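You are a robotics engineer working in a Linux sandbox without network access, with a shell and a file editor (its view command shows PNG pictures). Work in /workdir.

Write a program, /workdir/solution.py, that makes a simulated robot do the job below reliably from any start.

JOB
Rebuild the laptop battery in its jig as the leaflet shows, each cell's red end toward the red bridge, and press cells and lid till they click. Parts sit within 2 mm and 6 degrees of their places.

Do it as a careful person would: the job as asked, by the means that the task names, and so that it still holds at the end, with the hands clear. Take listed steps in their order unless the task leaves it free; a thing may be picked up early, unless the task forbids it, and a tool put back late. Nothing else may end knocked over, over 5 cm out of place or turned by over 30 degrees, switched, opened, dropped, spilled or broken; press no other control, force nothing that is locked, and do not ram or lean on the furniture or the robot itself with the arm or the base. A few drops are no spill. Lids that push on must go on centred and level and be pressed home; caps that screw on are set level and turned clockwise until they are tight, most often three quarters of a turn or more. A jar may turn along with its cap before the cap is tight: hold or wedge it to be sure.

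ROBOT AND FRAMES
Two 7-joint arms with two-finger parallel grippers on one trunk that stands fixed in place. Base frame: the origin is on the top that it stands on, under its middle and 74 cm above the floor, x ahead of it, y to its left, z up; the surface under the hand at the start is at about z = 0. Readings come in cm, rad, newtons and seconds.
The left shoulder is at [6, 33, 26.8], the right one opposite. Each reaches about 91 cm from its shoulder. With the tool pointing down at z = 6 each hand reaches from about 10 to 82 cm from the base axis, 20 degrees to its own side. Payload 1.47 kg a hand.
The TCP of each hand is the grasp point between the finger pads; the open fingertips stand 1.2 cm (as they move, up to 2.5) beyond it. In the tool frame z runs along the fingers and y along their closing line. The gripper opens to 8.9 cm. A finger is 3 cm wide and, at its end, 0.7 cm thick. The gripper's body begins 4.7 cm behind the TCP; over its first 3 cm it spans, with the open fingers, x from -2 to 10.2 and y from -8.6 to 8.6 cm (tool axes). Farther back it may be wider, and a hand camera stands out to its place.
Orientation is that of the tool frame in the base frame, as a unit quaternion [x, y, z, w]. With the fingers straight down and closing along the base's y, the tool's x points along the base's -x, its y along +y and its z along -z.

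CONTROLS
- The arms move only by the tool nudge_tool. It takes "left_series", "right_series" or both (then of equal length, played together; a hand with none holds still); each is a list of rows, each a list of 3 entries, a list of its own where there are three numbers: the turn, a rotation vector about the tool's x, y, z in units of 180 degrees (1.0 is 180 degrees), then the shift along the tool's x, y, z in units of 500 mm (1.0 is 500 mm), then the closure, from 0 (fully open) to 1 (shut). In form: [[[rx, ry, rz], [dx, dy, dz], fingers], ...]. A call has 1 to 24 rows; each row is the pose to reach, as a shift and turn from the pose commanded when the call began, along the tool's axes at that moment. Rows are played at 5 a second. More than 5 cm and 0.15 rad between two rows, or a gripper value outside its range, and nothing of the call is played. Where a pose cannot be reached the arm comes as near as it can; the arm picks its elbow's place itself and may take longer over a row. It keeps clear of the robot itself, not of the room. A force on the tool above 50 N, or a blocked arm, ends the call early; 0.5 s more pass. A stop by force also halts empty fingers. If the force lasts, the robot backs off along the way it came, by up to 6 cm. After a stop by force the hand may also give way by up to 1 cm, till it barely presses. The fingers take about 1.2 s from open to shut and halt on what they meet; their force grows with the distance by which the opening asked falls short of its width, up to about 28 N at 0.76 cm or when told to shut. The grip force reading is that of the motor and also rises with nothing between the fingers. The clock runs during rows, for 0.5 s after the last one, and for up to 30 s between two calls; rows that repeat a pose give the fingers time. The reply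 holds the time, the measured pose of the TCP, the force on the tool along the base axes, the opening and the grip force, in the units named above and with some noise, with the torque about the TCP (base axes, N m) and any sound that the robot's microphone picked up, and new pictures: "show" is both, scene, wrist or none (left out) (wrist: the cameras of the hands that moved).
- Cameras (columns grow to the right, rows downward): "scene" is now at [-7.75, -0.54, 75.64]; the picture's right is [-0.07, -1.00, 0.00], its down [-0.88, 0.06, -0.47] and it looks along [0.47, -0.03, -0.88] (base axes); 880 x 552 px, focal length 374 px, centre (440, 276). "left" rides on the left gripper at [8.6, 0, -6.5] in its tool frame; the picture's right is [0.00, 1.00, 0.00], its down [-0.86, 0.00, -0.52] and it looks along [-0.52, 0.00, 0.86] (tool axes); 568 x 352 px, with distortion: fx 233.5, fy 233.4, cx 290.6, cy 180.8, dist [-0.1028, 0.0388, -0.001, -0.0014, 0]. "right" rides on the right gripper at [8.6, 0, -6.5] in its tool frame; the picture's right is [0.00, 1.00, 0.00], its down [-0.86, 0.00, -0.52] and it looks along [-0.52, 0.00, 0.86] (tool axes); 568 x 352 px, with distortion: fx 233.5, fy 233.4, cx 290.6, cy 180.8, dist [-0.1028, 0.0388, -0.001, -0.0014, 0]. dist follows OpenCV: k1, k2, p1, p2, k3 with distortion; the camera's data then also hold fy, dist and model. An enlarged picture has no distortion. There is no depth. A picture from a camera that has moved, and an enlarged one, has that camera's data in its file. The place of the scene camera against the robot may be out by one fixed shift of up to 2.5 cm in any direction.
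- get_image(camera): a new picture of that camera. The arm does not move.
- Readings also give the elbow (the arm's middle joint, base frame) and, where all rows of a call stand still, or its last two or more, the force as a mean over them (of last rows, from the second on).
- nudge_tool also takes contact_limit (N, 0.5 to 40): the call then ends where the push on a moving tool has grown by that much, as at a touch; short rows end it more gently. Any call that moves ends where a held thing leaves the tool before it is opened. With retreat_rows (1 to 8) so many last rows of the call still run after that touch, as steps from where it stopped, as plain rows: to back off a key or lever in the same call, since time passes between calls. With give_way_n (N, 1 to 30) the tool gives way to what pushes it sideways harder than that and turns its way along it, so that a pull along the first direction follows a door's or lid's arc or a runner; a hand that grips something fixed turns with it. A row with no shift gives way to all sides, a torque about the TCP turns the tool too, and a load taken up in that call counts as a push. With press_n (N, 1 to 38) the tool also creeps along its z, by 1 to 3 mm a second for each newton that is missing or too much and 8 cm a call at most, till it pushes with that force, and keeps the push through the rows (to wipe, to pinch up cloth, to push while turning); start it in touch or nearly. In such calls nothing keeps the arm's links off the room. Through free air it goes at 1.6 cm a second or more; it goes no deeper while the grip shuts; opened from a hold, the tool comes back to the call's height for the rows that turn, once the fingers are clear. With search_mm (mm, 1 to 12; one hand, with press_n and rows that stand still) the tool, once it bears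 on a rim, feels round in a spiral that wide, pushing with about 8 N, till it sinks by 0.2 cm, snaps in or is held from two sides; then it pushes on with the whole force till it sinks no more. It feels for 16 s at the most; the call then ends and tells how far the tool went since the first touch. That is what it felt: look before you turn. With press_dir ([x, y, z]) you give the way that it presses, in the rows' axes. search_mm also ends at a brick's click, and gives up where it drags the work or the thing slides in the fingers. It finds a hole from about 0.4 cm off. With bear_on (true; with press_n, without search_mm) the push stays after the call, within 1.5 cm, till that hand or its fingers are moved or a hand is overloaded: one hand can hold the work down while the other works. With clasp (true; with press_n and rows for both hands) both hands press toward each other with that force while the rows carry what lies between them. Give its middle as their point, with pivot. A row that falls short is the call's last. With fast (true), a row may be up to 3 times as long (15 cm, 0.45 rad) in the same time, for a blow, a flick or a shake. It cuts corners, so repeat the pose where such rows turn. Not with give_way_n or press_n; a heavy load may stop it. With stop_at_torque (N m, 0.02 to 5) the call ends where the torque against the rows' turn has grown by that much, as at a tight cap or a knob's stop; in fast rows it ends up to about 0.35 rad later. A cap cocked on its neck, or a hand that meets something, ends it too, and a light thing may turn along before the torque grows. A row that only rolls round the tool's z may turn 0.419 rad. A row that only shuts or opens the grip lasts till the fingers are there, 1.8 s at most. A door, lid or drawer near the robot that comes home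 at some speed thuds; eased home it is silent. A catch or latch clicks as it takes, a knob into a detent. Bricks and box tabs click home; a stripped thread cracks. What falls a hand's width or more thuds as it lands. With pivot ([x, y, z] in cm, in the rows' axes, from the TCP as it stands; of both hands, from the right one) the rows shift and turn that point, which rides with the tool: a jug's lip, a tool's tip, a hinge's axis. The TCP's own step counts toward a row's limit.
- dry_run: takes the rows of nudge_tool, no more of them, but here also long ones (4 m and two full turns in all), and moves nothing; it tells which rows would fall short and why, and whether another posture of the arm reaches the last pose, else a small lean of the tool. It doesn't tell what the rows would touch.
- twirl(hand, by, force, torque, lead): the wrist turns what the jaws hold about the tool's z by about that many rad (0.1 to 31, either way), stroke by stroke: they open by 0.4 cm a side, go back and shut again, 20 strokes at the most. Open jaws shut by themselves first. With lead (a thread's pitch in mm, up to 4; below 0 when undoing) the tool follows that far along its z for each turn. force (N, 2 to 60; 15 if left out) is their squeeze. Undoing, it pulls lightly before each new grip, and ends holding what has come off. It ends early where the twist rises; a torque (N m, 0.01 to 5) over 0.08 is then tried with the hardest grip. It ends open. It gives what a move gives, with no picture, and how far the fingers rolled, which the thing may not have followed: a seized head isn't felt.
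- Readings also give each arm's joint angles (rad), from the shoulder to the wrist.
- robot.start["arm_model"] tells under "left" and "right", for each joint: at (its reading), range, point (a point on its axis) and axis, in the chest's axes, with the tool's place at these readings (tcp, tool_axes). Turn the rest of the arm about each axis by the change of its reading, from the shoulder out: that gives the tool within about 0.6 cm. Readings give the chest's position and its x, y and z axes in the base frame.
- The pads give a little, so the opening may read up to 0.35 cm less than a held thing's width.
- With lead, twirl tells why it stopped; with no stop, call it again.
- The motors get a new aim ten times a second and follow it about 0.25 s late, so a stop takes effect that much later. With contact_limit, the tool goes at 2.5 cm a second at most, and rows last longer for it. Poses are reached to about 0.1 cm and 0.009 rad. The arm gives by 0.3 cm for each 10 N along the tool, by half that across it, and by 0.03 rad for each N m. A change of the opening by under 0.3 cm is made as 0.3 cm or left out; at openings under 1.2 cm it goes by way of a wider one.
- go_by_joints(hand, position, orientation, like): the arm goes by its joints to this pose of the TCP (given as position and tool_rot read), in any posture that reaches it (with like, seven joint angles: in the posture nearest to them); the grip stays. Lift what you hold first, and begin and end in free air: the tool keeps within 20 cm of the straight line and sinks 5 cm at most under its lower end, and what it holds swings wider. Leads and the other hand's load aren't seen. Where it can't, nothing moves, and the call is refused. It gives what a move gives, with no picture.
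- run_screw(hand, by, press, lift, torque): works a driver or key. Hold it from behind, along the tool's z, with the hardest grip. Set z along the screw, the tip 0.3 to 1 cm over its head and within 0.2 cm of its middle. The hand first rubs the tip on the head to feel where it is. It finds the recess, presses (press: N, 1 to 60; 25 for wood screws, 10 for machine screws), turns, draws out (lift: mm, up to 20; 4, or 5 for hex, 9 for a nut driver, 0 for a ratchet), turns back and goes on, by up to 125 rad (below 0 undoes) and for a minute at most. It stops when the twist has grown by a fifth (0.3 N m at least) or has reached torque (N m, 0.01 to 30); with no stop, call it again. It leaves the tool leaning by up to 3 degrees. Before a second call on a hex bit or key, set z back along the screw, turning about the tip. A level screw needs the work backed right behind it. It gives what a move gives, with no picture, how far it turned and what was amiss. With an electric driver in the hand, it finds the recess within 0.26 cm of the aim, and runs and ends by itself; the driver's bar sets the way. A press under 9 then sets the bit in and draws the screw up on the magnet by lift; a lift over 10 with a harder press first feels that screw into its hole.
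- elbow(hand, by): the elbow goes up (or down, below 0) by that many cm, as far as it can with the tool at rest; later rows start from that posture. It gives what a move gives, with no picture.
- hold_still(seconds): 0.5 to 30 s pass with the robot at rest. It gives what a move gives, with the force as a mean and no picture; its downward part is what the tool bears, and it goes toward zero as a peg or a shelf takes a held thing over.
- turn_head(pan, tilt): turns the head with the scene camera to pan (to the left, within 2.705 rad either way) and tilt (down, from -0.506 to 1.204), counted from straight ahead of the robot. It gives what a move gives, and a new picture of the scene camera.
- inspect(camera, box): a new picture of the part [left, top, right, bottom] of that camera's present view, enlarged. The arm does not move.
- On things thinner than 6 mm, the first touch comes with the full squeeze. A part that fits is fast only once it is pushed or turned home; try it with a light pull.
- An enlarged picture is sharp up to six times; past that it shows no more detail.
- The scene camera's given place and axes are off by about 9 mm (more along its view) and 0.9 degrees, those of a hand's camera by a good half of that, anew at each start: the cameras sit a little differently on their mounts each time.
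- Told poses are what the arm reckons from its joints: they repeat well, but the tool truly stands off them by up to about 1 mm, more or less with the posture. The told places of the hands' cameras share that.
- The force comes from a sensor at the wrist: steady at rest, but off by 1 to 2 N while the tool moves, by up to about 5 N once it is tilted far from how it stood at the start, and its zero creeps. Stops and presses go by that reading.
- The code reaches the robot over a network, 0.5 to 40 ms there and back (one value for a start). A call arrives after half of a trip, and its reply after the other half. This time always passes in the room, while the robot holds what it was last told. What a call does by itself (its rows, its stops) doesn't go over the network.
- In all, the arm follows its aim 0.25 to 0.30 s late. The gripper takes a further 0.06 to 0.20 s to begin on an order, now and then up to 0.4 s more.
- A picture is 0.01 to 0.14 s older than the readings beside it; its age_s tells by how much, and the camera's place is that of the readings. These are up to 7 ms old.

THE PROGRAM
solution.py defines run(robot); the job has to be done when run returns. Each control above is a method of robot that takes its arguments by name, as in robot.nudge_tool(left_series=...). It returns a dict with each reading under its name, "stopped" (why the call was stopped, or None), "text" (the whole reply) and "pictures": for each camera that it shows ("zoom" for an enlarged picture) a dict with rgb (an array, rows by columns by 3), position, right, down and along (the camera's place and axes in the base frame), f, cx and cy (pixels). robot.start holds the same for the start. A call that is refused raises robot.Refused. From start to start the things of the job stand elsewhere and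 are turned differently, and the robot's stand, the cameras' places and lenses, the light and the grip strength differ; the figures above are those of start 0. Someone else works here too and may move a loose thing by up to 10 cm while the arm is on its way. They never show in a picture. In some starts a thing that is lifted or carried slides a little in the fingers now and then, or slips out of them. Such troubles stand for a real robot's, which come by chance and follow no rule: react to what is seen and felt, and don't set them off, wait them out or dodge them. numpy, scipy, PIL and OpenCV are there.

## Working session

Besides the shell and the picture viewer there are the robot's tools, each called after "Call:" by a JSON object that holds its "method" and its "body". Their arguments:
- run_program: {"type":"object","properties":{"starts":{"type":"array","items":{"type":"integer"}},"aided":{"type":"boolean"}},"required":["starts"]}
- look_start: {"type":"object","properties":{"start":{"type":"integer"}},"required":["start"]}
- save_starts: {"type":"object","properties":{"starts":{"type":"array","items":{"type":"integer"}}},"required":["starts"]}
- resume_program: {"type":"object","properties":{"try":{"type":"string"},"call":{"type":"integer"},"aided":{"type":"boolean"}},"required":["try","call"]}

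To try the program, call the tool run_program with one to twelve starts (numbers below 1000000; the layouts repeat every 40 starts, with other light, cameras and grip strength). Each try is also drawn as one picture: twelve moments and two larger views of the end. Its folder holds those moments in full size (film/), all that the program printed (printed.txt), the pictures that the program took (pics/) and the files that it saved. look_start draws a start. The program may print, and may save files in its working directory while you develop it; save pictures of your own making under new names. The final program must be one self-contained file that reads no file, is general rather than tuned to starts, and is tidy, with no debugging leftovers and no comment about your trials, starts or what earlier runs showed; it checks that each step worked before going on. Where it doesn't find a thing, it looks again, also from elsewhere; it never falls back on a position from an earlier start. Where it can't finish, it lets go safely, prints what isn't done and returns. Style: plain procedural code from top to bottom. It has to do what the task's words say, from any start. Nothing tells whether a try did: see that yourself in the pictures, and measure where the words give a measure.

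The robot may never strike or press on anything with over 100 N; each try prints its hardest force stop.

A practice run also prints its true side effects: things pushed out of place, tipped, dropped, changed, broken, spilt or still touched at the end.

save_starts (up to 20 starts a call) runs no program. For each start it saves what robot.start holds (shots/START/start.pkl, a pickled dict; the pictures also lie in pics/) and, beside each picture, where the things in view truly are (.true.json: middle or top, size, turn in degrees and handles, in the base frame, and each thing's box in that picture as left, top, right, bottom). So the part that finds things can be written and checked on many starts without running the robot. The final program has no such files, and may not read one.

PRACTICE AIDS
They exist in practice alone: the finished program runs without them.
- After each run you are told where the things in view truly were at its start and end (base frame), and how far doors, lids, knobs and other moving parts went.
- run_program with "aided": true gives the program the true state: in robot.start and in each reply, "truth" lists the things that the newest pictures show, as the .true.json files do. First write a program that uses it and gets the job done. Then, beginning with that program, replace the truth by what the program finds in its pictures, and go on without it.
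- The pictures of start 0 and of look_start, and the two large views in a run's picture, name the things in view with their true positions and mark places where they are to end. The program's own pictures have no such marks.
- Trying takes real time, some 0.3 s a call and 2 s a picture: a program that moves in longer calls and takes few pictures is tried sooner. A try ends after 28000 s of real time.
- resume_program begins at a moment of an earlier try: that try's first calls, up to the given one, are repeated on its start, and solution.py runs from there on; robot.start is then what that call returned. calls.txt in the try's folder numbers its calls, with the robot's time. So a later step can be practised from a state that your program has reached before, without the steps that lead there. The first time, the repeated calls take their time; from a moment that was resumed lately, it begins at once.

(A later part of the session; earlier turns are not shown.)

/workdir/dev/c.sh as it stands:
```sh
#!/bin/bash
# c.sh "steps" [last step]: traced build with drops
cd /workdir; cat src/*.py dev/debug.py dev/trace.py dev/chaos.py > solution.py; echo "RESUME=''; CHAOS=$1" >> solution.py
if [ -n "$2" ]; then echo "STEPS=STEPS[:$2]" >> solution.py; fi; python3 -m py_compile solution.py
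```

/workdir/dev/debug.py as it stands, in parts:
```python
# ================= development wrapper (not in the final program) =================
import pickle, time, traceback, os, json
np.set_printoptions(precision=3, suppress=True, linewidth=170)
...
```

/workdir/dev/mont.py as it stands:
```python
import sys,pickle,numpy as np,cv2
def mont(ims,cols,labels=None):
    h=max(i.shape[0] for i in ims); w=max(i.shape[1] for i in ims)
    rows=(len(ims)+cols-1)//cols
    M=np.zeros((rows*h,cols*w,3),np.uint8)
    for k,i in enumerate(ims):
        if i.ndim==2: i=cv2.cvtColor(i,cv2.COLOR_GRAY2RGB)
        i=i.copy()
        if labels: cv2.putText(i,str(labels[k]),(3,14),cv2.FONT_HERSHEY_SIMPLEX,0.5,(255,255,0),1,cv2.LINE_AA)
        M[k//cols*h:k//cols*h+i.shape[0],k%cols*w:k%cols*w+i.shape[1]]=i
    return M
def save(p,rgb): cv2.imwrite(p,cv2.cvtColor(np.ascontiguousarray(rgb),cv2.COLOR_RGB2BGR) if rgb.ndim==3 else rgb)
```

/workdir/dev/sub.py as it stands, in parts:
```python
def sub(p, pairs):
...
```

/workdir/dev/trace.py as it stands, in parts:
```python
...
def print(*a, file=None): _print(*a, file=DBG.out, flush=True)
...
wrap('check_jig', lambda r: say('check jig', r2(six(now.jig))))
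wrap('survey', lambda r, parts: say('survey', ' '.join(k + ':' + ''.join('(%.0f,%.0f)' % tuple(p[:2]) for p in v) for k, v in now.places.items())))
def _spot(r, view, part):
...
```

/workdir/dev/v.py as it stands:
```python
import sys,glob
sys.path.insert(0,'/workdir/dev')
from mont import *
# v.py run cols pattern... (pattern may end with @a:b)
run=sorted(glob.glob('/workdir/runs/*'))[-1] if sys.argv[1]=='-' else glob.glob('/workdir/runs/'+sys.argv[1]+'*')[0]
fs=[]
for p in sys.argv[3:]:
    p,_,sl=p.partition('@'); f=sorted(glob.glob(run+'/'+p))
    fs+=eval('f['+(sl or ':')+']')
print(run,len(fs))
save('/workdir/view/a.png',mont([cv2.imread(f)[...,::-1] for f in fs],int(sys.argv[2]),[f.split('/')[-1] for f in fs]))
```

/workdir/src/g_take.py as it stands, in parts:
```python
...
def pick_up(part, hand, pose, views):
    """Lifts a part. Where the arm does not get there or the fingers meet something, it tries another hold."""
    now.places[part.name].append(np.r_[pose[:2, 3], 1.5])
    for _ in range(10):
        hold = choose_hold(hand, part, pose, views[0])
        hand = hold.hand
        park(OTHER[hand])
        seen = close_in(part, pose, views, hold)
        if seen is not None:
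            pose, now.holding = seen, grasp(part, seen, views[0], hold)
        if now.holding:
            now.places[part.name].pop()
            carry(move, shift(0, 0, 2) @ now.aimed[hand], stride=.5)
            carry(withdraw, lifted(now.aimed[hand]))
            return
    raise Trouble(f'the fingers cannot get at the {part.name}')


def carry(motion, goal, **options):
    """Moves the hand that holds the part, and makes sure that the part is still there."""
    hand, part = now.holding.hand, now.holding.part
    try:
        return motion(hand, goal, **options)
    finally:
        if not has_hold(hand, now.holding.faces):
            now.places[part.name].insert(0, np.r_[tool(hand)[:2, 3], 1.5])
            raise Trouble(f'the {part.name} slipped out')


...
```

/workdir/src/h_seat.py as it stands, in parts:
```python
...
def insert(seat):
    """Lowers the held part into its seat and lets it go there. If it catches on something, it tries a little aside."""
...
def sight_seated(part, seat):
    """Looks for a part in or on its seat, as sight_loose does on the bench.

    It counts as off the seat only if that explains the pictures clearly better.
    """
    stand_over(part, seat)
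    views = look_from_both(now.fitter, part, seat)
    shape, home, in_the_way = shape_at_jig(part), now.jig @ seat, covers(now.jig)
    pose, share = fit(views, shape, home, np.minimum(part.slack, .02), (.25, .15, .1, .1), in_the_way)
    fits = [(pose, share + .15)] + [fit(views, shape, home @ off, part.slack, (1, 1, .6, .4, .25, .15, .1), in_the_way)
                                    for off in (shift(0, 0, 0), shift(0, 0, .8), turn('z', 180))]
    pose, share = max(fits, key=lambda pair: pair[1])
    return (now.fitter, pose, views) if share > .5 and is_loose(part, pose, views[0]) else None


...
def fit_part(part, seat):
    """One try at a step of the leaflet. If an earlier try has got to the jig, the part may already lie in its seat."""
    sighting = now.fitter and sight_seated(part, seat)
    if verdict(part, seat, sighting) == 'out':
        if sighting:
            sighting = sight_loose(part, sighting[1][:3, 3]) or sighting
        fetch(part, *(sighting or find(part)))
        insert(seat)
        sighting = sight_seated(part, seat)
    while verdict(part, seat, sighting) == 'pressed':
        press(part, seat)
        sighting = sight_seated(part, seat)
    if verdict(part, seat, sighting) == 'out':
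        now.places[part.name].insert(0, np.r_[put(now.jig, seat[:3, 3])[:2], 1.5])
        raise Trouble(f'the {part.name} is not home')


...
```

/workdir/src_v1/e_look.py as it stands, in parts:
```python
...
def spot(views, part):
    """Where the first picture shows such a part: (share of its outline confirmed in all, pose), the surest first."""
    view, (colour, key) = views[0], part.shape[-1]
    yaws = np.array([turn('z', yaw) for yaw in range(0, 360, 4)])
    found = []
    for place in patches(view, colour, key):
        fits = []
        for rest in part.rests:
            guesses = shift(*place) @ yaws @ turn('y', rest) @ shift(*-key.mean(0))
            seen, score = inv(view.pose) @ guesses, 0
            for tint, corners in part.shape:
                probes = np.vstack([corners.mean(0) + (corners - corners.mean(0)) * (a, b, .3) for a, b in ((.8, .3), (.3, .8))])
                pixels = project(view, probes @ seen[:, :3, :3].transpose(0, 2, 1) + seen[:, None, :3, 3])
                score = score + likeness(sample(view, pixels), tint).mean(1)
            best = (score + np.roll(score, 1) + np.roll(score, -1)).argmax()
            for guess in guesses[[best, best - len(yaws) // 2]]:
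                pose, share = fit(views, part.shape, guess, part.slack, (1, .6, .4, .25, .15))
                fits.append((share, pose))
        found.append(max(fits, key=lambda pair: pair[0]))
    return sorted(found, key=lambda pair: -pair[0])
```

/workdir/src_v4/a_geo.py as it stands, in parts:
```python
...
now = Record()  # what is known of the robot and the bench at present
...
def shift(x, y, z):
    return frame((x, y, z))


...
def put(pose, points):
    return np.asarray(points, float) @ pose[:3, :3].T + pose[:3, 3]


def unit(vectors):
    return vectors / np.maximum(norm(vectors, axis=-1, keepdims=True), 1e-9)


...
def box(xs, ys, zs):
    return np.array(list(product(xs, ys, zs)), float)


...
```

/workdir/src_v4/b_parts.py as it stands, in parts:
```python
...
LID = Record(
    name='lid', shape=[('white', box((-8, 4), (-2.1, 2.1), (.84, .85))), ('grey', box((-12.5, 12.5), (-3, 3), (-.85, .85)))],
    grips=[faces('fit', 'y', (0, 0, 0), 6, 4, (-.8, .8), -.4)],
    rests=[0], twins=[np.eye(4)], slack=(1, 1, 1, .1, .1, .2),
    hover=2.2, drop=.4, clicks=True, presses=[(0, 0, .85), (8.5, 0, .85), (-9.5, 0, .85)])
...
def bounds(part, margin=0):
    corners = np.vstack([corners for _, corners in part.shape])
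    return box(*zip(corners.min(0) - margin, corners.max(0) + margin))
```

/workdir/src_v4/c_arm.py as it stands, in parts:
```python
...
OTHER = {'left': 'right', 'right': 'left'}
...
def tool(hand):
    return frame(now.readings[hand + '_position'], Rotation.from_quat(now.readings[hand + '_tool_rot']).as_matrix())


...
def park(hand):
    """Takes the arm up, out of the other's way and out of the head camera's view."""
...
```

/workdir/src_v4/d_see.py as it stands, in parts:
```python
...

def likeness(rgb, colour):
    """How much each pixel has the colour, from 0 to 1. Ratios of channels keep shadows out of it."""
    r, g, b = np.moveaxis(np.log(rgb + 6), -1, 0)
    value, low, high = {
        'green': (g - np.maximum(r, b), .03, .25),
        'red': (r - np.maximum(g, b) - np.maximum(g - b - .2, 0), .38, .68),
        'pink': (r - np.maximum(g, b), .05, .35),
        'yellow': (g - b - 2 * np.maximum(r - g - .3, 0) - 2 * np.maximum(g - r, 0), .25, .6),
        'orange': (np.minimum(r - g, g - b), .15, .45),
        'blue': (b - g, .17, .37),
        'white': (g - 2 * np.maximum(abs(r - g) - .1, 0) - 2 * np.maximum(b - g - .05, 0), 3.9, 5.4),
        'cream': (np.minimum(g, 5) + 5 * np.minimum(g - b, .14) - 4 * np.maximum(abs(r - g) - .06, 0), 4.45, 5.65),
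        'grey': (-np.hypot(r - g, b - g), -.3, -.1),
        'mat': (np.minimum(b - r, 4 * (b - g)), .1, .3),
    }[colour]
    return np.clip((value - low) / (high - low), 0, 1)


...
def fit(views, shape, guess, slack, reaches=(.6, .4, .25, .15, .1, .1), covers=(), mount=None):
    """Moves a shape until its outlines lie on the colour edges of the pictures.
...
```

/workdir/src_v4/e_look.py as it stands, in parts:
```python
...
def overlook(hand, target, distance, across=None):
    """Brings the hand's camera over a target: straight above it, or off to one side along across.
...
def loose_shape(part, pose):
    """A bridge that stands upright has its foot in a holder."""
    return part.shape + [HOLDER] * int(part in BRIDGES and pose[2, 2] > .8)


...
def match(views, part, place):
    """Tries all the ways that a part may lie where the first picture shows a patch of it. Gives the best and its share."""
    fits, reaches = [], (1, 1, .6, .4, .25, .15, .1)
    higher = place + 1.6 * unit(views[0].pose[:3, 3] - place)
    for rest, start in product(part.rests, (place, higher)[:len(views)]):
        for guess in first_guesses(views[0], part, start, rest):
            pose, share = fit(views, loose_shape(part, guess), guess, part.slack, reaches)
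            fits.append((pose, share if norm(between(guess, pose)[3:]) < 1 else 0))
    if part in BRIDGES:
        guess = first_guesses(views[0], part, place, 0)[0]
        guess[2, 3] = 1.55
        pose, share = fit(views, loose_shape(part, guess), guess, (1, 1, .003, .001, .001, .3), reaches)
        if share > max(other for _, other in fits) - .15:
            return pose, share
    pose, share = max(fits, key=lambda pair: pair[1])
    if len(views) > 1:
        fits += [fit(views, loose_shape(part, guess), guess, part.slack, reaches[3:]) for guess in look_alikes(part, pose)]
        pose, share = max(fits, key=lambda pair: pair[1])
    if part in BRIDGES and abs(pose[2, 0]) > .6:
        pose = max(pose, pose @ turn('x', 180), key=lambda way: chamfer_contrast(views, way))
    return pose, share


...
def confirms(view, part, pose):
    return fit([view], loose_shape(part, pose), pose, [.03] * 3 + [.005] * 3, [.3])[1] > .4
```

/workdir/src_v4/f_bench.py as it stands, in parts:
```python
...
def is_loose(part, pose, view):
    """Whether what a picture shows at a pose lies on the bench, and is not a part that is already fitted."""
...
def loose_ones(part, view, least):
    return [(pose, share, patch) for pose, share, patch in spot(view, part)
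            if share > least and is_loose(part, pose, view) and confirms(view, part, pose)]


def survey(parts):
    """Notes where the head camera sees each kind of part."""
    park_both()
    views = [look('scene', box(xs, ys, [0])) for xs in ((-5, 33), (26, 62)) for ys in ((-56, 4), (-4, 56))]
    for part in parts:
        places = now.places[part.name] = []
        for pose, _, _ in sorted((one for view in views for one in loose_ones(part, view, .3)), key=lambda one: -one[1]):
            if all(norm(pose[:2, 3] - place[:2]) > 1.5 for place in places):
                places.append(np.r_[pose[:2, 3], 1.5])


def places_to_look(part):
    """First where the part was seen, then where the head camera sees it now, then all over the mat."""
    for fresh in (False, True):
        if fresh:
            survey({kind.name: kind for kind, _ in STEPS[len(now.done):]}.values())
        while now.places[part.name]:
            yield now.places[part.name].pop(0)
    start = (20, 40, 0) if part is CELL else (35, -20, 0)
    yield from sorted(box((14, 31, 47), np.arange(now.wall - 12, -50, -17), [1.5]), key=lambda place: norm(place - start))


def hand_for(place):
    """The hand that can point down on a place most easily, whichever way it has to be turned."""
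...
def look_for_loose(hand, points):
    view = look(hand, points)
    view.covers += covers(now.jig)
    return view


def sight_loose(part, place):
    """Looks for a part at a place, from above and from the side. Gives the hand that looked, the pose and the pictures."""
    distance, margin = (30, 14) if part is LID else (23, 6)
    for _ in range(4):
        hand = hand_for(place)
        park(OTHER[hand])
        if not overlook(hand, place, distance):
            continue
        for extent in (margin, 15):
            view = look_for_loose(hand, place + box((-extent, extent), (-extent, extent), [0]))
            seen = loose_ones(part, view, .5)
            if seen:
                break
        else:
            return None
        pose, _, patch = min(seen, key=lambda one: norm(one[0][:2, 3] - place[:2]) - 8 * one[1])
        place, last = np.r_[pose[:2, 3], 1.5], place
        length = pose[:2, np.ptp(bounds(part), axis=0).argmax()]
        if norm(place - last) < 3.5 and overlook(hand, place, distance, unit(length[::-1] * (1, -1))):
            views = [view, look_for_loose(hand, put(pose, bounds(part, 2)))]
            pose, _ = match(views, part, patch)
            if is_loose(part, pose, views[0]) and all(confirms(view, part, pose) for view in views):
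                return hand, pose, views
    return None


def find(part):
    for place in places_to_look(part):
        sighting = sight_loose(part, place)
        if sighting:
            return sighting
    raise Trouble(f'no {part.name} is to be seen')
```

View /workdir/view/a.png

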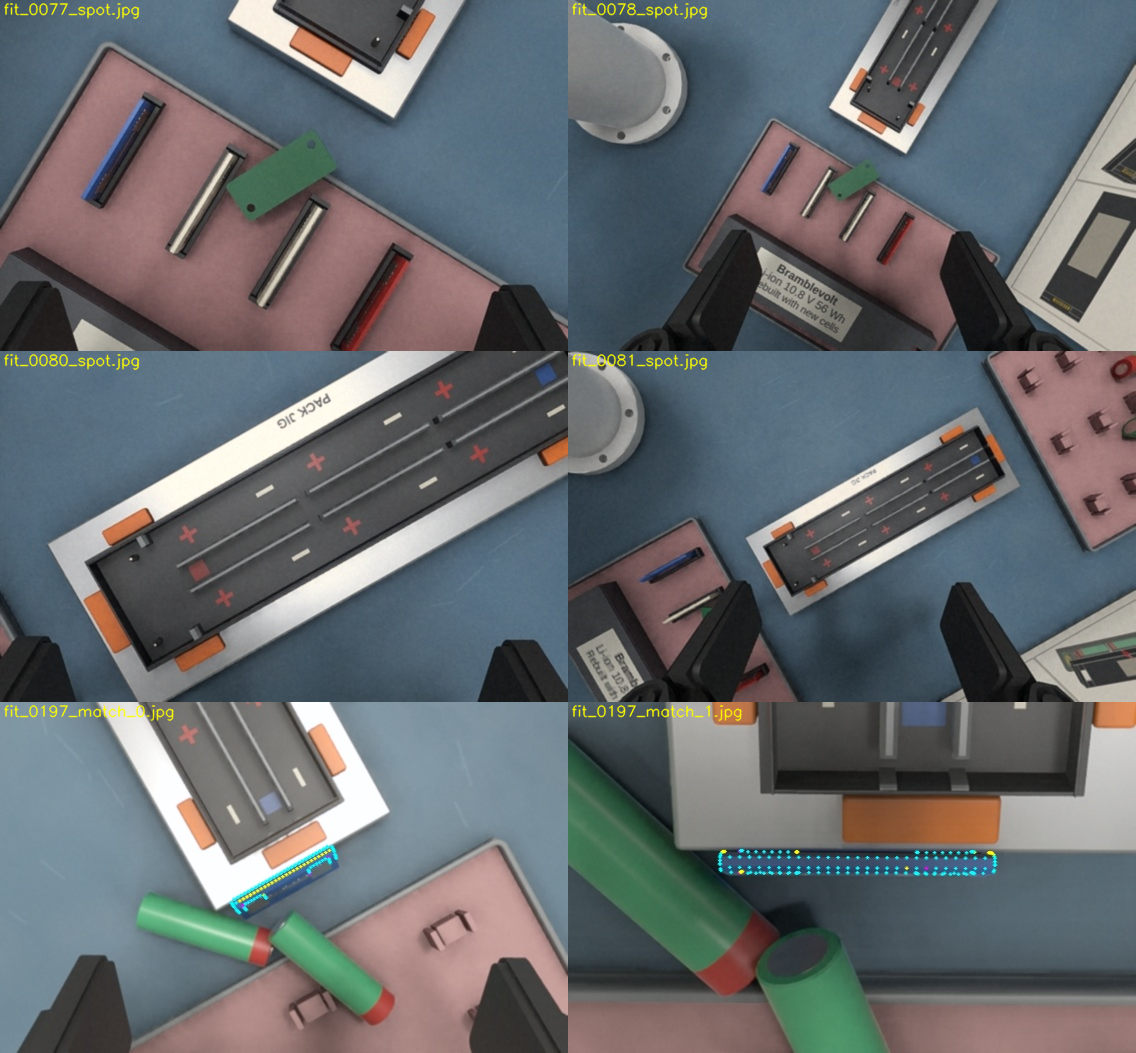

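```bash
cd /workdir && python3 - <<'E'
import glob,re,collections
out=collections.defaultdict(list); n=0
for f in sorted(glob.glob('runs/0*/trace.txt')):
    r=f.split('/')[1]
    if r[:3] in('020','022','023','025','026','027','029'): continue
    L=open(f).read().splitlines(); n+=1
    for i,l in enumerate(L):
        m=re.search(r'TROUBLE the (.*) slipped out',l)
        if m:
            for k in L[i:i+6]:
                g=re.search(r'let go at \[ *(\S+) +(\S+) +(\S+)',k)
                if g: out[m[1]].append('%s(%.0f,%.0f,%.0f)'%(r[9:],*map(float,g.groups()))); break
print(n,'runs')
for k,v in out.items(): print(k,len(v),' '.join(v))
E
```

```text
62 runs
board 2 13(20,13,11) 69(11,0,10)
white bridge 4 13(22,-1,10) 46(22,4,7) 57(22,-1,4) 84(21,4,4)
cell 28 13(-39,-5,3) 13(-9,13,9) 13(-18,-10,9) 13(-8,10,10) 44(-18,9,10) 45(-32,13,10) 45(-16,8,10) 48(-3,6,9) 48(-31,1,4) 50(-32,17,9) 43(-11,9,10) 49(-25,16,23) 50(0,10,3) 50(1,6,10) 56(-22,11,9) 56(-23,16,17) 56(-27,7,3) 57(-12,5,10) 64(-20,-8,9) 64(-19,-9,9) 102(-7,11,10) 68(-19,12,9) 69(-19,14,9) 69(-35,2,10) 121(-32,3,9) 126(-32,3,5) 126(-27,5,10) 137(-2,10,9)
red bridge 3 78(16,6,9) 107(13,4,9) 107(9,-1,9)
lid 1 84(20,7,10)
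blue bridge 2 153(22,-6,4) 153(-12,0,10)
```

```bash
cd /workdir && python3 - <<'E'
import sys; sys.path.insert(0,'dev')
from sub import sub
sub('src/f_bench.py',[
('''            if all(norm(pose[:2, 3] - place[:2]) > 1.5 for place in places):
                places.append(np.r_[pose[:2, 3], 1.5])
''','''            if all(norm(pose[:2, 3] - place[:2, 3]) > 1.5 for place in places):
                places.append(pose)
'''),
('''    yield from sorted(box((14, 31, 47), np.arange(now.wall - 12, -50, -17), [1.5]), key=lambda place: norm(place - start))
''','''    for place in sorted(box((14, 31, 47), np.arange(now.wall - 12, -50, -17), [1.5]), key=lambda place: norm(place - start)):
        yield shift(*place)
'''),
(('def sight_loose(part, place):','def find(part):'),'''def followed(part, view, last):
    """A part near its last pose, known by its outline when the piece to look for lies underneath."""
    pose, share = fit([view], loose_shape(part, last), last, part.slack, WIDE)
    return [(pose, share, put(pose, part.shape[0][1].mean(0)))] if share > .7 and is_loose(part, pose, view) else []


def sight_loose(part, pose):
    """Looks for a part near a pose, from above and from the side. Gives the hand that looked, the pose and the pictures."""
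    distance, margin = (30, 14) if part is LID else (23, 6)
    for _ in range(4):
        place = np.r_[pose[:2, 3], 1.5]
        hand = hand_for(place)
        park(OTHER[hand])
        if not overlook(hand, place, distance):
            continue
        for extent in (margin, 15):
            view = look_for_loose(hand, place + box((-extent, extent), (-extent, extent), [0]))
            seen = loose_ones(part, view, .5) or followed(part, view, pose)
            if seen:
                break
        else:
            return None
        pose, _, patch = min(seen, key=lambda one: norm(one[0][:2, 3] - place[:2]) - 8 * one[1])
        across = unit(pose[1::-1, np.ptp(bounds(part), axis=0).argmax()] * (1, -1))
        if norm(pose[:2, 3] - place[:2]) < 3.5 and overlook(hand, np.r_[pose[:2, 3], 1.5], distance, across):
            views = [view, look_for_loose(hand, put(pose, bounds(part, 2)))]
            both, _ = match(views, part, patch)
            if is_loose(part, both, views[0]) and all(confirms(view, part, both) for view in views):
                return hand, both, views
    return None


''')])
sub('src/g_take.py',[
('now.places[part.name].append(np.r_[pose[:2, 3], 1.5])','now.places[part.name].append(pose)'),
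('now.places[part.name].insert(0, np.r_[tool(hand)[:2, 3], 1.5])','now.places[part.name].insert(0, tool(hand) @ now.holding.held)')])
sub('src/h_seat.py',[
('now.places[part.name].insert(0, np.r_[put(now.jig, seat[:3, 3])[:2], 1.5])','now.places[part.name].insert(0, now.jig @ seat)'),
('sight_loose(part, sighting[1][:3, 3])','sight_loose(part, sighting[1])'),
('part.slack, (1, 1, .6, .4, .25, .15, .1), in_the_way)','part.slack, WIDE, in_the_way)')])
sub('src/e_look.py',[
('    fits, reaches = [], (1, 1, .6, .4, .25, .15, .1)\n','    fits = []\n'),
('part.slack, reaches)','part.slack, WIDE)'),('.001, .3), reaches)','.001, .3), WIDE)'),('reaches[3:]','WIDE[3:]')])
sub('src/d_see.py',[('''seeing

def likeness''','''seeing

WIDE = (1, 1, .6, .4, .25, .15, .1)  # how far to look for edges in each round of a fit that starts from a rough guess


def likeness''')])
sub('dev/trace.py',[("tuple(p[:2]) for p in v","tuple(p[:2, 3]) for p in v")])
sub('dev/debug.py',[("import pickle,","import warnings; warnings.simplefilter('ignore')\nimport pickle,")])
E
grep -n "reaches" src/e_look.py; grep -n "places" src/*.py | grep -v "^src/e_look"; tail -c 50 src/d_see.py | od -c | tail -3; dev/c.sh "[0,5,6,7,8,9,10,11]"
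```

```text
src/f_bench.py:9:    now.done, now.places, now.holding, now.clicked = [], {part.name: [] for part, _ in STEPS}, None, False
src/f_bench.py:150:        places = now.places[part.name] = []
src/f_bench.py:152:            if all(norm(pose[:2, 3] - place[:2, 3]) > 1.5 for place in places):
src/f_bench.py:153:                places.append(pose)
src/f_bench.py:156:def places_to_look(part):
src/f_bench.py:161:        while now.places[part.name]:
src/f_bench.py:162:            yield now.places[part.name].pop(0)
src/f_bench.py:217:    for place in places_to_look(part):
src/g_take.py:156:    now.places[part.name].append(pose)
src/g_take.py:165:            now.places[part.name].pop()
src/g_take.py:179:            now.places[part.name].insert(0, tool(hand) @ now.holding.held)
src/g_take.py:255:        now.places[part.name].insert(0, tool(hand) @ now.holding.held)
src/h_seat.py:152:        now.places[part.name].insert(0, now.jig @ seat)
0000040   e   t   u   r   n       p   o   s   e   ,       s   h   a   r
0000060   e  \n
0000062
```

Call:
{"method": "run_program", "body": {"starts": [146,143,156,158]}}

```text
start 146: the program ran to its end; ended at 2474 s after 1782 calls; force stops 0; side effects: bp cell5 on the floor; bp cell6 on the floor; picture: runs/030_start146/film.png
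truly, at the start (base frame, cm): protection board middle [44.9, -35.2, 1.6], turned 94.0 degrees; blue contact bridge middle [24.9, -32.2, 1.6], turned -1.0 degrees; white contact bridge middle [29.7, -32.3, 1.6], turned -1.0 degrees; white contact bridge middle [34.5, -32.3, 1.6], turned -1.0 degrees; red contact bridge middle [39.3, -32.4, 1.6], turned -1.0 degrees; round cell middle [38.2, 28.0, 0.9], turned -7.0 degrees; round cell middle [30.2, 21.7, 1.5], turned -93.0 degrees; round cell middle [14.9, 18.1, 0.9], turned -58.0 degrees; round cell middle [16.6, 9.1, 0.9], turned -47.0 degrees; round cell middle [37.7, 19.4, 1.5], turned 56.0 degrees; round cell middle [48.1, 20.7, 0.9], turned 97.0 degrees; battery lid middle [35.5, -42.0, 1.5], turned -1.0 degrees; pack parts tray middle [35.6, -37.5, 0.8], turned -91.0 degrees; cell tray middle [33.8, 16.8, 1.0], turned -90.0 degrees; battery shell middle [30.8, -10.2, 2.0], turned -90.0 degrees; battery leaflet middle [61.8, -10.4, 13.3], turned -90.0 degrees
truly, at the end (base frame, cm): protection board middle [30.8, -21.0, 2.6], turned -90.0 degrees; blue contact bridge middle [30.7, 1.7, 2.6], turned 91.0 degrees; white contact bridge middle [30.8, -5.2, 2.6], turned -90.0 degrees; white contact bridge middle [30.8, -12.3, 2.6], turned 90.0 degrees; red contact bridge middle [30.8, -19.2, 2.6], turned -90.0 degrees; round cell middle [29.1, -15.7, 2.6], turned -90.0 degrees; round cell middle [32.5, -1.7, 2.6], turned -90.0 degrees; round cell middle [32.5, -8.7, 2.6], turned -90.0 degrees; round cell middle [32.6, -15.7, 2.6], turned -89.0 degrees; round cell middle [-4.0, -1.5, -73.1], turned 15.0 degrees; round cell middle [-17.6, -11.7, -73.1], turned -105.0 degrees; battery lid middle [35.7, -42.0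, 1.5], turned -1.0 degrees
done 9 calls 1714 troubles 26

start 143: the program ran to its end; ended at 1612 s after 1355 calls; force stops 0; side effects: bp cell3 on the floor; picture: runs/030_start143/film.png
truly, at the start (base frame, cm): protection board middle [48.8, -26.1, 1.8], turned -23.0 degrees; blue contact bridge middle [25.0, -27.0, 1.6], turned 0.0 degrees; white contact bridge middle [29.8, -27.0, 1.6], turned 0.0 degrees; white contact bridge middle [34.6, -27.0, 1.6], turned 0.0 degrees; red contact bridge middle [39.4, -27.0, 1.6], turned 0.0 degrees; round cell middle [22.3, 29.5, 1.9], turned -102.0 degrees; round cell middle [14.4, 10.5, 0.9], turned 112.0 degrees; round cell middle [32.3, 30.0, 1.8], turned 34.0 degrees; round cell middle [33.9, 15.9, 2.5], turned 80.0 degrees; round cell middle [42.6, 21.4, 1.7], turned -172.0 degrees; round cell middle [49.4, 27.2, 0.9], turned -153.0 degrees; battery lid middle [35.8, -36.7, 1.5], turned 0.0 degrees; battery leaflet middle [62.8, -5.2, 13.3], turned -90.0 degrees; pack parts tray middle [35.8, -32.2, 0.8], turned -90.0 degrees; cell tray middle [33.8, 21.8, 1.0], turned -90.0 degrees; battery shell middle [30.8, -5.2, 2.0], turned -90.0 degrees
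truly, at the end (base frame, cm): protection board middle [30.8, -16.2, 2.6], turned -90.0 degrees; blue contact bridge middle [30.8, 6.6, 2.6], turned -88.0 degrees; white contact bridge middle [30.8, -0.3, 2.6], turned 90.0 degrees; white contact bridge middle [30.8, -7.4, 2.6], turned 91.0 degrees; red contact bridge middle [30.9, -14.4, 2.6], turned 90.0 degrees; round cell middle [29.1, -3.9, 2.6], turned -90.0 degrees; round cell middle [32.6, -10.9, 2.6], turned -90.0 degrees; round cell middle [-15.9, -9.7, -73.1], turned -9.0 degrees; round cell middle [32.6, -3.9, 2.6], turned -90.0 degrees; round cell middle [32.6, 3.1, 2.6], turned -90.0 degrees; round cell middle [29.1, -10.9, 2.6], turned -90.0 degrees; battery lid middle [35.8, -36.7, 1.5], turned 0.0 degrees
done 10 calls 1355 troubles 22

start 156: the program ran to its end; ended at 1194 s after 809 calls; force stops 0; side effects: none; picture: runs/030_start156/film.png
truly, at the start (base frame, cm): protection board middle [47.0, -26.5, 2.6], turned 0.0 degrees; blue contact bridge middle [25.7, -27.2, 1.6], turned 0.0 degrees; white contact bridge middle [30.5, -27.2, 1.6], turned 0.0 degrees; white contact bridge middle [35.3, -27.2, 1.6], turned 0.0 degrees; red contact bridge middle [40.1, -27.1, 1.6], turned 0.0 degrees; round cell middle [29.2, 13.7, 1.8], turned -95.0 degrees; round cell middle [22.2, 22.9, 1.9], turned 134.0 degrees; round cell middle [33.7, 25.9, 2.5], turned 87.0 degrees; round cell middle [31.1, 36.2, 0.9], turned 147.0 degrees; round cell middle [47.9, 17.2, 0.9], turned -60.0 degrees; round cell middle [50.9, 30.0, 0.9], turned -20.0 degrees; battery lid middle [36.6, -36.9, 1.5], turned 0.0 degrees; cell tray middle [33.5, 21.4, 1.0], turned -93.0 degrees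; pack parts tray middle [36.6, -32.4, 0.8], turned -90.0 degrees; battery leaflet middle [62.8, -5.2, 13.3], turned -90.0 degrees; battery shell middle [30.8, -5.2, 2.0], turned -90.0 degrees
truly, at the end (base frame, cm): protection board middle [30.9, -16.0, 2.6], turned -90.0 degrees; round cell middle [29.1, 3.3, 2.6], turned -90.0 degrees; round cell middle [32.6, -10.7, 2.6], turned -90.0 degrees; round cell middle [32.6, -3.7, 2.6], turned -90.0 degrees; round cell middle [29.1, -3.7, 2.6], turned -90.0 degrees; battery lid middle [30.9, -5.1, 3.0], turned -90.0 degrees
done 12 calls 809 troubles 24

start 158: the program ran to its end; ended at 1736 s after 1387 calls; force stops 0; side effects: bp cell1 on the floor; picture: runs/030_start158/film.png
truly, at the start (base frame, cm): protection board middle [48.6, -22.7, 2.0], turned -81.0 degrees; blue contact bridge middle [25.0, -27.0, 1.6], turned 0.0 degrees; white contact bridge middle [29.8, -27.0, 1.6], turned 0.0 degrees; white contact bridge middle [34.6, -27.0, 1.6], turned 0.0 degrees; red contact bridge middle [39.4, -27.0, 1.6], turned 0.0 degrees; round cell middle [29.4, 40.3, 0.9], turned 159.0 degrees; round cell middle [18.4, 20.9, 0.9], turned 28.0 degrees; round cell middle [46.5, 11.0, 0.9], turned -104.0 degrees; round cell middle [32.6, 10.3, 0.9], turned -11.0 degrees; round cell middle [41.3, 26.3, 2.5], turned -90.0 degrees; round cell middle [49.2, 24.8, 0.9], turned 91.0 degrees; battery lid middle [35.8, -36.7, 1.5], turned 0.0 degrees; cell tray middle [33.8, 21.8, 1.0], turned -90.0 degrees; pack parts tray middle [35.8, -32.2, 0.8], turned -90.0 degrees; battery leaflet middle [63.5, -3.6, 13.3], turned -90.0 degrees; battery shell middle [30.8, -5.2, 2.0], turned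 -90.0 degrees
truly, at the end (base frame, cm): protection board middle [30.8, -16.1, 2.6], turned -89.0 degrees; blue contact bridge middle [30.7, 6.7, 2.6], turned 90.0 degrees; white contact bridge middle [30.7, -0.3, 2.6], turned 89.0 degrees; white contact bridge middle [30.8, -7.3, 2.6], turned 89.0 degrees; red contact bridge middle [30.8, -14.3, 2.6], turned 90.0 degrees; round cell middle [-116.5, 23.4, -73.1], turned 1.0 degrees; round cell middle [29.0, -3.8, 2.6], turned -90.0 degrees; round cell middle [32.4, 3.2, 2.6], turned -90.0 degrees; round cell middle [32.5, -3.8, 2.6], turned -90.0 degrees; round cell middle [32.5, -10.8, 2.6], turned -90.0 degrees; round cell middle [29.0, -10.8, 2.6], turned -90.0 degrees; battery lid middle [35.7, -36.7, 1.5], turned 0.0 degrees
done 10 calls 1387 troubles 28
```

```bash
cd /workdir && ls runs | tail -5 && for s in 146 143 156 158; do echo == $s; grep -E 'STEP|CHAOS|TROUBLE|match|let go' runs/030_start$s/trace.txt | sed -e 's/t=[0-9]* //' -e 's/  */ /g' | awk '/CHAOS/{c=1;printf "\n%s",$0;next} c&&/match/{printf " -> %s %s %s %s %s",$3,$4,$5,$6,$7;c=0;next} /TROUBLE/&&!/slipped/{printf " !%s",substr($0,index($0,"TROUBLE")+8,32)}' | cut -c1-230; echo; done
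```

```text
029_start153
030_start143
030_start146
030_start156
030_start158
== 146

#51 CHAOS drop board [2.98 0.57] -> board [ 31. -26.19 0.9 !the fingers cannot get at the bo !the fingers cannot get at the bo !the fingers cannot get at the bo !the right arm has no clear way
#501 CHAOS drop cell [-0.51 -1.57] -> cell [ 30.79 -15.51 3.78
#573 CHAOS drop cell [ 2.34 -0.01] -> cell [ 32.64 -10.2 3.6
#639 CHAOS drop cell [-0.73 -0.74] -> cell [ 31.81 -1.08 3.84 !the fingers missed the cell
#729 CHAOS drop cell [ 0.81 -2.28] -> cell [38.3 28.05 0.95 -7.14
#837 CHAOS drop cell [ 1.11 -1.13] !no cell is to be seen !no cell is to be seen !no cell is to be seen !no cell is to be seen !no cell is to be seen !no cell is to be seen !no cell is to be seen !no cell is to be seen !no cell is

== 143

#52 CHAOS drop board [-0.03 -0.27] -> board [ 30.03 -16.29 3.19
#240 CHAOS drop cell [-0.84 0.76] -> cell [ 32.16 -10.53 3.5
#311 CHAOS drop cell [ 1.62 -0.38] -> cell [ 31.95 -5.07 3.63
#404 CHAOS drop cell [ 0.35 -0.99] -> cell [ 31.27 2.74 3.83
#474 CHAOS drop cell [ 0.79 -0.19] -> cell [ 49.34 27.11 0.9
#574 CHAOS drop cell [-0.62 -1.08] -> cell [ 5.82 -1.82 0.92 !no cell is to be seen !no cell is to be seen !no cell is to be seen !no cell is to be seen !no cell is to be seen !no cell is to be seen !no cell is to be seen !no cell

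== 156

#53 CHAOS drop board [-1.5 0.63] -> board [ 29.17 -24.27 2.24 !the left arm was stopped (left h
#281 CHAOS drop cell [1.13 0.08] -> cell [ 32.05 -11.55 3.58
#351 CHAOS drop cell [1.54 1.13] -> cell [ 37.58 -3.42 1.71
#434 CHAOS drop cell [-1.1 -0.74] -> cell [ 31.87 4.04 3.55
#502 CHAOS drop cell [0.54 0.26] -> cell [ 50.84 30.03 0.81
#552 CHAOS drop cell [-0.35 1.29] -> cell [32.51 -9.94 2.42 95.11
#629 CHAOS drop cell [-0. -0.61] -> lid [ 36.58 -36.88 1.44
#666 CHAOS drop lid [ 2.33 -1.16] !the scene camera does not see th !the left camera does not see the !the right camera does not see th !the jig is not to be seen !the lid does not go in -> lid [19.81 -0.23 0.82 95.13

== 158
 !the left camera could not be cal
#72 CHAOS drop board [0.83 0.45] -> board [ 31.1 -15.95 3.07 !the left arm was stopped (left h
#269 CHAOS drop cell [2.15 1.11] -> cell [ 52.92 -2.24 0.84 !the right arm was stopped (right
#413 CHAOS drop cell [-1.38 0.37] -> cell [ 33. -2.5 3.59
#483 CHAOS drop cell [-0.35 -1.55] -> cell [ 30.23 3.48 3.71
#551 CHAOS drop cell [0.79 1.46] -> cell [ 30.35 -11.62 3.99
#632 CHAOS drop cell [-0.98 1.11] -> cell [ 29.51 -2.86 3.48
#707 CHAOS drop cell [-0.73 0.43] !no cell is to be seen !no cell is to be seen !no cell is to be seen !no cell is to be seen !no cell is to be seen !no cell is to be seen !no cell is to be seen !no cell is to be seen !no cell is 
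```

```bash
cd /workdir && head -14 runs/030_start158/trace.txt | cut -c1-200; echo; head -6 runs/028_start158/trace.txt | cut -c1-200; grep -l 'could not be calibrated' runs/0*/trace.txt; grep -n -i -E 'leant|out of reach|blocked' runs/029_*/calls.log runs/030_*/calls.log | cut -c1-200 | head; grep -h -A1 "STOP" runs/029_*/trace.txt runs/030_*/trace.txt | grep STOP | grep -v 'left the tool' | cut -c1-160 | head
```

```text
#1 t=0 room [ 52.51  70.75  50.73 -25.17  20.83]
#19 t=22 TROUBLE the left camera could not be calibrated
get_bearings: the left camera could not be calibrated
#20 t=22 room [ 52.52  70.95  50.74 -25.21  20.79]
#34 t=39 cal left [ 30.78  -5.14  -0.   -89.81   0.    -0.  ] [0.33 0.1  1.96 0.02 0.31 0.  ] 0.69 [0.98 1.   1.03]
#47 t=54 cal right [ 30.77  -5.22   0.   -90.1   -0.    -0.  ] [-0.1  -0.02 -0.32 -0.01 -0.05  0.24] 0.71 [0.98 1.   1.03]
#49 t=54 room [ 53.99  73.52  53.22 -24.49  17.11]
== checkpoint 0 at call 49
== checkpoint 0_49 at call 49
#49 t=54 STEP 0 board
#53 t=54 survey board:(49,-23) red bridge:(39,-27) blue bridge:(25,-27) white bridge:(35,-27)(30,-27)(49,-23)(21,-35)(31,-38)(68,-65)(-0,33) cell:(30,41)(18,21)(41,26)(51,25)(47,11)(33,10) lid:(36,-37
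#56 t=62 spot board [1.0]
#59 t=66 match board [ 48.51 -22.64   1.97 -80.65  -0.54  -0.05] 0.94
#59 t=66 hold right cost 6.4 fit width 0.9 lean 1 bite [2.67 0.8 ] held [  0.     0.3    2.58 -90.     0.   180.  ]

#1 t=0 room [ 52.51  70.75  50.73 -25.17  20.83]
#19 t=22 cal left [ 30.78  -5.15  -0.   -89.93   0.     0.  ] [ 0.34  0.01  1.95 -0.22  0.3   0.14] 0.69 [0.97 1.   1.04]
#32 t=37 cal right [ 30.76  -5.22  -0.   -90.19   0.    -0.  ] [-0.11  0.1  -0.28  0.32  0.01  0.36] 0.69 [0.99 1.   1.03]
#34 t=37 room [ 54.    73.51  53.2  -24.45  17.15]
== checkpoint 0 at call 34
== checkpoint 0_34 at call 34
runs/030_start158/trace.txt
```

```bash
cd /workdir && ls runs/030_start158 | grep -E 'fit_00[0-4]' | head -20; python3 dev/v.py 030_start158 3 'fit_0034_cal*' ; grep -h ' cal ' runs/028_*/trace.txt runs/024_*/trace.txt | sed -e 's/.*cal //' -e 's/\[[^]]*\]//' -e 's/  */ /g' | cut -c1-60 | paste - - 
```

```text
fit_0034_cal_0.jpg
fit_0047_cal_0.jpg
/workdir/runs/030_start158 1
left [-0.43 0.07 -0.52 0.16 -0.28 -0.11] 0.66 [1.02 1. 1.02]	right [ 0.42 -0.45 -0.68 0.3 0.12 -0.34] 0.67 [1.04 1. 1. ]
left [ 0.25 -0.39 0.44 0.09 -0.3 0.06] 0.69 [0.99 1. 1.01]	right [ 0.33 -0.71 -0.89 -0.06 -0.64 -0.21] 0.68 [0.97 1. 1.
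left [-0.05 -0.33 -0.87 -0.43 0.44 0.23] 0.69 [1.04 1. 0.96]	right [ 0.06 0.14 -0.59 0. 0.02 0.36] 0.69 [1.03 1. 0.97]
left [-0.12 0.12 0.54 0.65 -0.34 0.24] 0.68 [1.01 1. 0.99]	right [-0.3 -0.12 -0.66 0.48 0.75 0.18] 0.69 [0.98 1. 1.01]
left [ 0.1 0.36 0.4 0. -0.3 -0.45] 0.7 [1. 1. 1.01]	right [ 0.74 0.14 -0.71 0.37 -0.55 -0.42] 0.7 [0.98 1. 1.02]
left [-0.2 -0.02 0.14 0.81 0.09 0.56] 0.7 [1.03 1. 0.95]	right [ 0.04 0.1 0.62 0.29 0.28 -0.45] 0.71 [1.04 1. 0.94]
left [-0.63 0.21 -1. -0.76 0.36 -0.53] 0.69 [1. 1. 1.05]	right [ 0.21 -0.31 -0.32 -0. 0.1 0.73] 0.7 [0.95 1. 1.07]
left [-0.02 0.25 0.58 -0.38 -0.05 -0.08] 0.69 [0.98 1. 1. ]	right [ 0.3 0.07 0.86 0.53 -0.61 -0.11] 0.69 [0.99 1. 1.01]
left [-0.04 0.17 0.05 0.21 -0.08 -0.08] 0.67 [1.05 1. 0.99]	right [-0.19 -0.27 0.67 -0.31 -0.08 0.44] 0.68 [1.03 1. 1.01
left [ 0.34 0.01 1.95 -0.22 0.3 0.14] 0.69 [0.97 1. 1.04]	right [-0.11 0.1 -0.28 0.32 0.01 0.36] 0.69 [0.99 1. 1.03]
left [-0.28 -0.3 -0.44 0.28 -0.2 0.04] 0.66 [1.02 1. 1.01]	right [-0.12 -0.13 0.25 -0.3 -0.21 0.04] 0.68 [1.05 1. 1. ]
left [-0.04 0.2 -0.77 0.27 0.62 -0.35] 0.69 [0.97 1. 1.05]	right [-0.07 -0.08 0.15 0.11 0.34 0.07] 0.69 [0.97 1. 1.03]
left [ 0.24 -0.52 0.16 -0.3 -0.16 0.12] 0.68 [1.03 1. 0.97]	right [-0.25 -0.37 0.78 0.11 0.46 -0.01] 0.69 [1.03 1. 0.98]
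left [0.43 0.03 1.08 0.28 0.06 0.77] 0.66 [0.99 1. 1.02]	right [-0. 0.37 0.51 0.39 0.26 -0.58] 0.7 [1.01 1. 1.01]
left [-0.28 -0.21 -0.05 -0.15 -0.32 0.06] 0.68 [1.03 1. 0.98	right [-0.19 -0.96 -0.23 0.38 -0.24 0.29] 0.72 [1. 1. 1.]
left [ 0.37 -0.02 0.42 -0.78 0. -0.25] 0.69 [1.04 1. 0.98]	right [ 0.23 -0.22 -0.13 0.36 -0.03 -0.21] 0.67 [1.03 1. 1.0
left [ 0.21 -0.28 -0.48 -0. -0.44 0.31] 0.67 [0.99 1. 0.99]	right [ 0.25 -0.06 1.49 0.1 0.35 -0.06] 0.7 [0.94 1. 1.06]
left [ 0.01 0.08 0.77 0.53 0.79 -0.23] 0.68 [1.08 1. 0.95]	right [-0.12 0.04 -0.21 -0.14 -0.13 0.02] 0.69 [1. 1. 1.]
left [ 0.02 0.22 -0.4 0.22 0.6 0.04] 0.69 [1. 1. 1.]	right [-0.34 0.36 -0.15 -0.2 -0.61 0.75] 0.67 [1.03 1. 0.97]
left [-0.01 -0.47 -0.43 -0.09 -0.02 0.07] 0.69 [1. 1. 0.99]	right [-0.16 -0.22 -0.73 -0.25 0.04 0.53] 0.69 [1.04 1. 1.01
```

View /workdir/view/a.png

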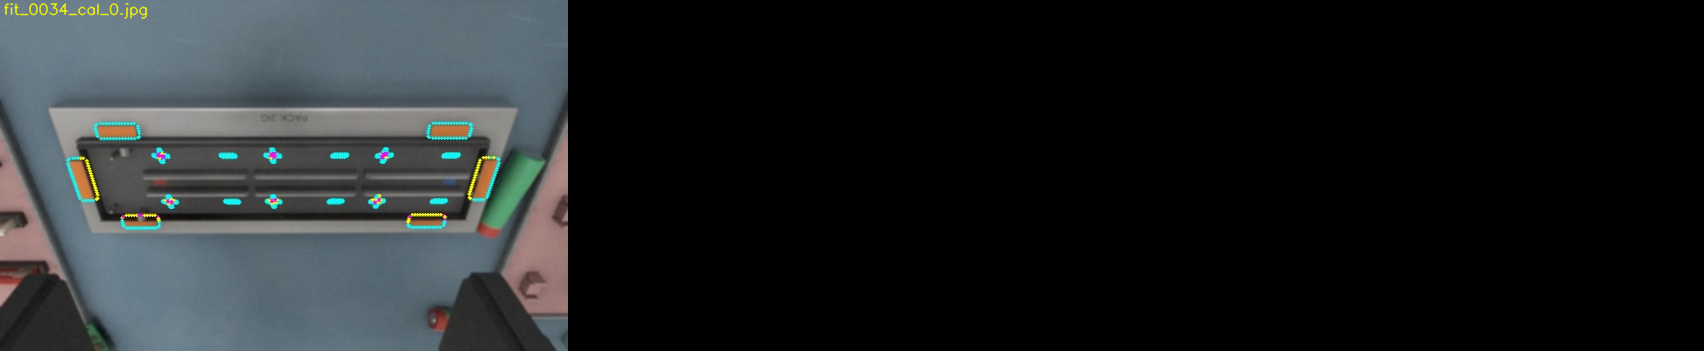

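```bash
cd /workdir && cat dev/off.py; sed -n 1,30p dev/t33.py; ls runs/030_start158/pics | head -16; grep -E '^#[0-9]+ ' runs/030_start158/calls.log | head -20 | cut -c1-90
```

```text
"""offline helpers"""
import sys,glob,json,pickle,time
sys.path.insert(0,'/workdir/dev')
for f in sorted(glob.glob('/workdir/src/*.py')): exec(compile(open(f).read(),f,'exec'))
from mont import mont,save
np.set_printoptions(precision=3, suppress=True, linewidth=170)
MOUNT0=frame((8.63,0,-6.48),np.array([[0,1,0],[-.8561,0,-.5168],[-.5168,0,.8561]]).T)
def mkview(d,rgb):
    pose=frame(d['position'],Rotation.from_matrix(np.array([d['right'],d['down'],d['along']]).T).as_matrix())
    return Record(rgb=rgb.astype(np.float32),pose=pose,tool=pose@inv(MOUNT0),f=d['f'],centre=np.array([d['cx'],d['cy']])-.5,covers=[])
def load(f): return mkview(json.load(open(f.replace('.png','.json'))),cv2.imread(f)[...,::-1])
def draw(view,shape,pose,covers=(),reach=.1,gain=1.3,up=1,im=None):
    if im is None: im=cv2.resize((255*(np.clip(view.rgb,0,255)/255)**(1/gain)).astype(np.uint8),None,fx=up,fy=up,interpolation=cv2.INTER_CUBIC)
    P,N,ok=edges(view,shape,pose,reach,list(covers)+[solid(c,-.03)@inv(pose) for _,c in shape])
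    m=(P*N).sum(1)
    for p,o,e,z in zip(project(view,P),ok,m,P[:,2]):
        c=(255,0,255) if not o else (0,255,255) if abs(e)<max(.06,1.2*z/view.f) else (255,255,0)
        cv2.circle(im,tuple((((p+.5)*up-.5)*16).astype(int)),20,c,-1,cv2.LINE_AA,4)
    return im
def six(T): return np.r_[T[:3,3],Rotation.from_matrix(T[:3,:3]).as_euler('ZYX',degrees=True)]
def kl(f):
    d=pickle.load(open(f,'rb'))
    for v in d['views']:
        v.rgb=v.rgb.astype(np.float32)
        if v.covers and isinstance(v.covers[0],tuple): v.covers=[solid(put(p,b)) for p,bs in v.covers for b in bs]
    return d
PARTS={p.name:p for p,_ in STEPS}
def cp(f,q=None):
    vars(now).update(pickle.load(open(f,'rb'))[1]); now.done=STEPS[:len(now.done)]
    now.readings={h+'_joint angles':[0,-.72,0,2.44,0,1.41,1.5*SIDE[h]] for h in SIDE}
    now.readings.update({h+'_finger_gap':8.9 for h in SIDE})
def crop(v,pose,part,W=376,H=260,gain=1.2,shape=None,covers=(),margin=.4):
    px=project(v,put(inv(v.pose)@pose,bounds(part,margin))); c=px.mean(0); h=max(np.ptp(px,axis=0)/(W,H))
    M=np.array([[1/h,0,W/2-c[0]/h],[0,1/h,H/2-c[1]/h]])
    im=cv2.warpAffine((255*(np.clip(v.rgb,0,255)/255)**(1/gain)).astype(np.uint8),M,(W,H),flags=cv2.INTER_CUBIC)
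    if shape:
        P,N,ok=edges(v,shape,pose,.1,list(covers)+[solid(k,-.03)@inv(pose) for _,k in shape]); m=(P*N).sum(1)
        for p,o,e,z in zip(project(v,P),ok,m,P[:,2]):
            col=(255,0,255) if not o else (0,255,255) if abs(e)<max(.06,1.2*z/v.f) else (255,255,0)
            cv2.circle(im,tuple((M@np.r_[p,1]*16).astype(int)),24,col,-1,cv2.LINE_AA,4)
    return im
exec(open('/workdir/dev/off.py').read())
import re
def replies(run):
    out={};k=None
    for l in open(f'/workdir/runs/{run}/calls.log'):
        m=re.match(r'#(\d+) (\w+)',l)
        if m: k=int(m.group(1)); out[k]={'ctl':m.group(2),'line':l}; continue
        m=re.match(r'([a-z_ ]+): (\[.*\]|[-\d.]+)$',l.strip())
        if m:
            try: out[k][m.group(1)]=np.array(eval(m.group(2)))
            except: pass
        elif 'stopped' in l: out[k]['stop']=l.strip()
    return out
if __name__=='__main__':
  for run,ns in (('021_start61',range(391,412)),('021_start68',range(456,467))):
    R=replies(run); cp(sorted(glob.glob(f'/workdir/runs/{run}/cp_0_*'))[0])
    for n in ns:
        r=R[n]
        if 'right_position' not in r: continue
        now.readings.update(r); q=joints('right'); C,rad=balls('right',q,gap('right')); C=C[0]
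        d=norm(C[:,:2]-(6,33),axis=1)-rad; i=np.argsort(d)[:2]
        O,orad=balls('left',joints('left'),8.9); dd=norm(C[:,None]-O[0],axis=2)-rad[:,None]-orad; a,b=np.unravel_index(dd.argmin(),dd.shape)
        F,M=r['right_contact_force'],r['right_moment']
        print(n,r['ctl'][:5],'clr',clearance('right',[q],gap('right'),True).round(1),'axis',i,d[i].round(1),C[i[0]].round(1),'arm',a,b,dd.min().round(1),C[a].round(1),'F',F,'M',M,'stop' in r)
000_left.json
000_left.png
000_right.json
000_right.png
000_scene.json
000_scene.png
001_zoom.json
001_zoom.png
007_zoom.json
007_zoom.png
010_zoom.json
010_zoom.png
013_zoom.json
013_zoom.png
015_zoom.json
015_zoom.png
#1 inspect {'camera': 'scene', 'box': [104, 79, 797, 513]}
#2 go_by_joints {'hand': 'left', 'position': [40.45685977457665, 26.725855112372688, 30.81
#3 go_by_joints {'hand': 'left', 'position': [27.999999999999996, 33.0, 50.0], 'like': [0.
#4 go_by_joints {'hand': 'right', 'position': [35.22397485656691, -33.04523673943975, 41.1
#5 go_by_joints {'hand': 'right', 'position': [28.0, -33.0, 50.000000000000014], 'like': [
#6 inspect {'camera': 'scene', 'box': [298, 199, 641, 414]}
#7 go_by_joints {'hand': 'left', 'position': [41.632997044513154, 16.817858066542218, 37.7
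#8 go_by_joints {'hand': 'left', 'position': [38.44499528679948, -3.5755528217765074, 20.3
#9 inspect {'camera': 'left', 'box': [76, 48, 502, 312]}
#10 go_by_joints {'hand': 'left', 'position': [32.36834622384201, -11.075821082598829, 14.
#11 inspect {'camera': 'left', 'box': [53, 78, 383, 283]}
#12 go_by_joints {'hand': 'left', 'position': [34.16368236010163, 2.18468941276695, 14.467
#13 inspect {'camera': 'left', 'box': [147, 0, 568, 260]}
#14 go_by_joints {'hand': 'left', 'position': [30.470954251166404, -5.566365044832502, 19.
#15 inspect {'camera': 'left', 'box': [55, 14, 490, 284]}
#16 go_by_joints {'hand': 'left', 'position': [29.87235294936131, -1.1478674119040306, 17.
#17 inspect {'camera': 'left', 'box': [128, 73, 463, 281]}
#18 go_by_joints {'hand': 'left', 'position': [38.12524158770066, 15.564964467566536, 35.2
#19 go_by_joints {'hand': 'left', 'position': [27.999999999999996, 33.0, 50.0], 'like': [0
#20 inspect {'camera': 'scene', 'box': [104, 79, 797, 513]}
```

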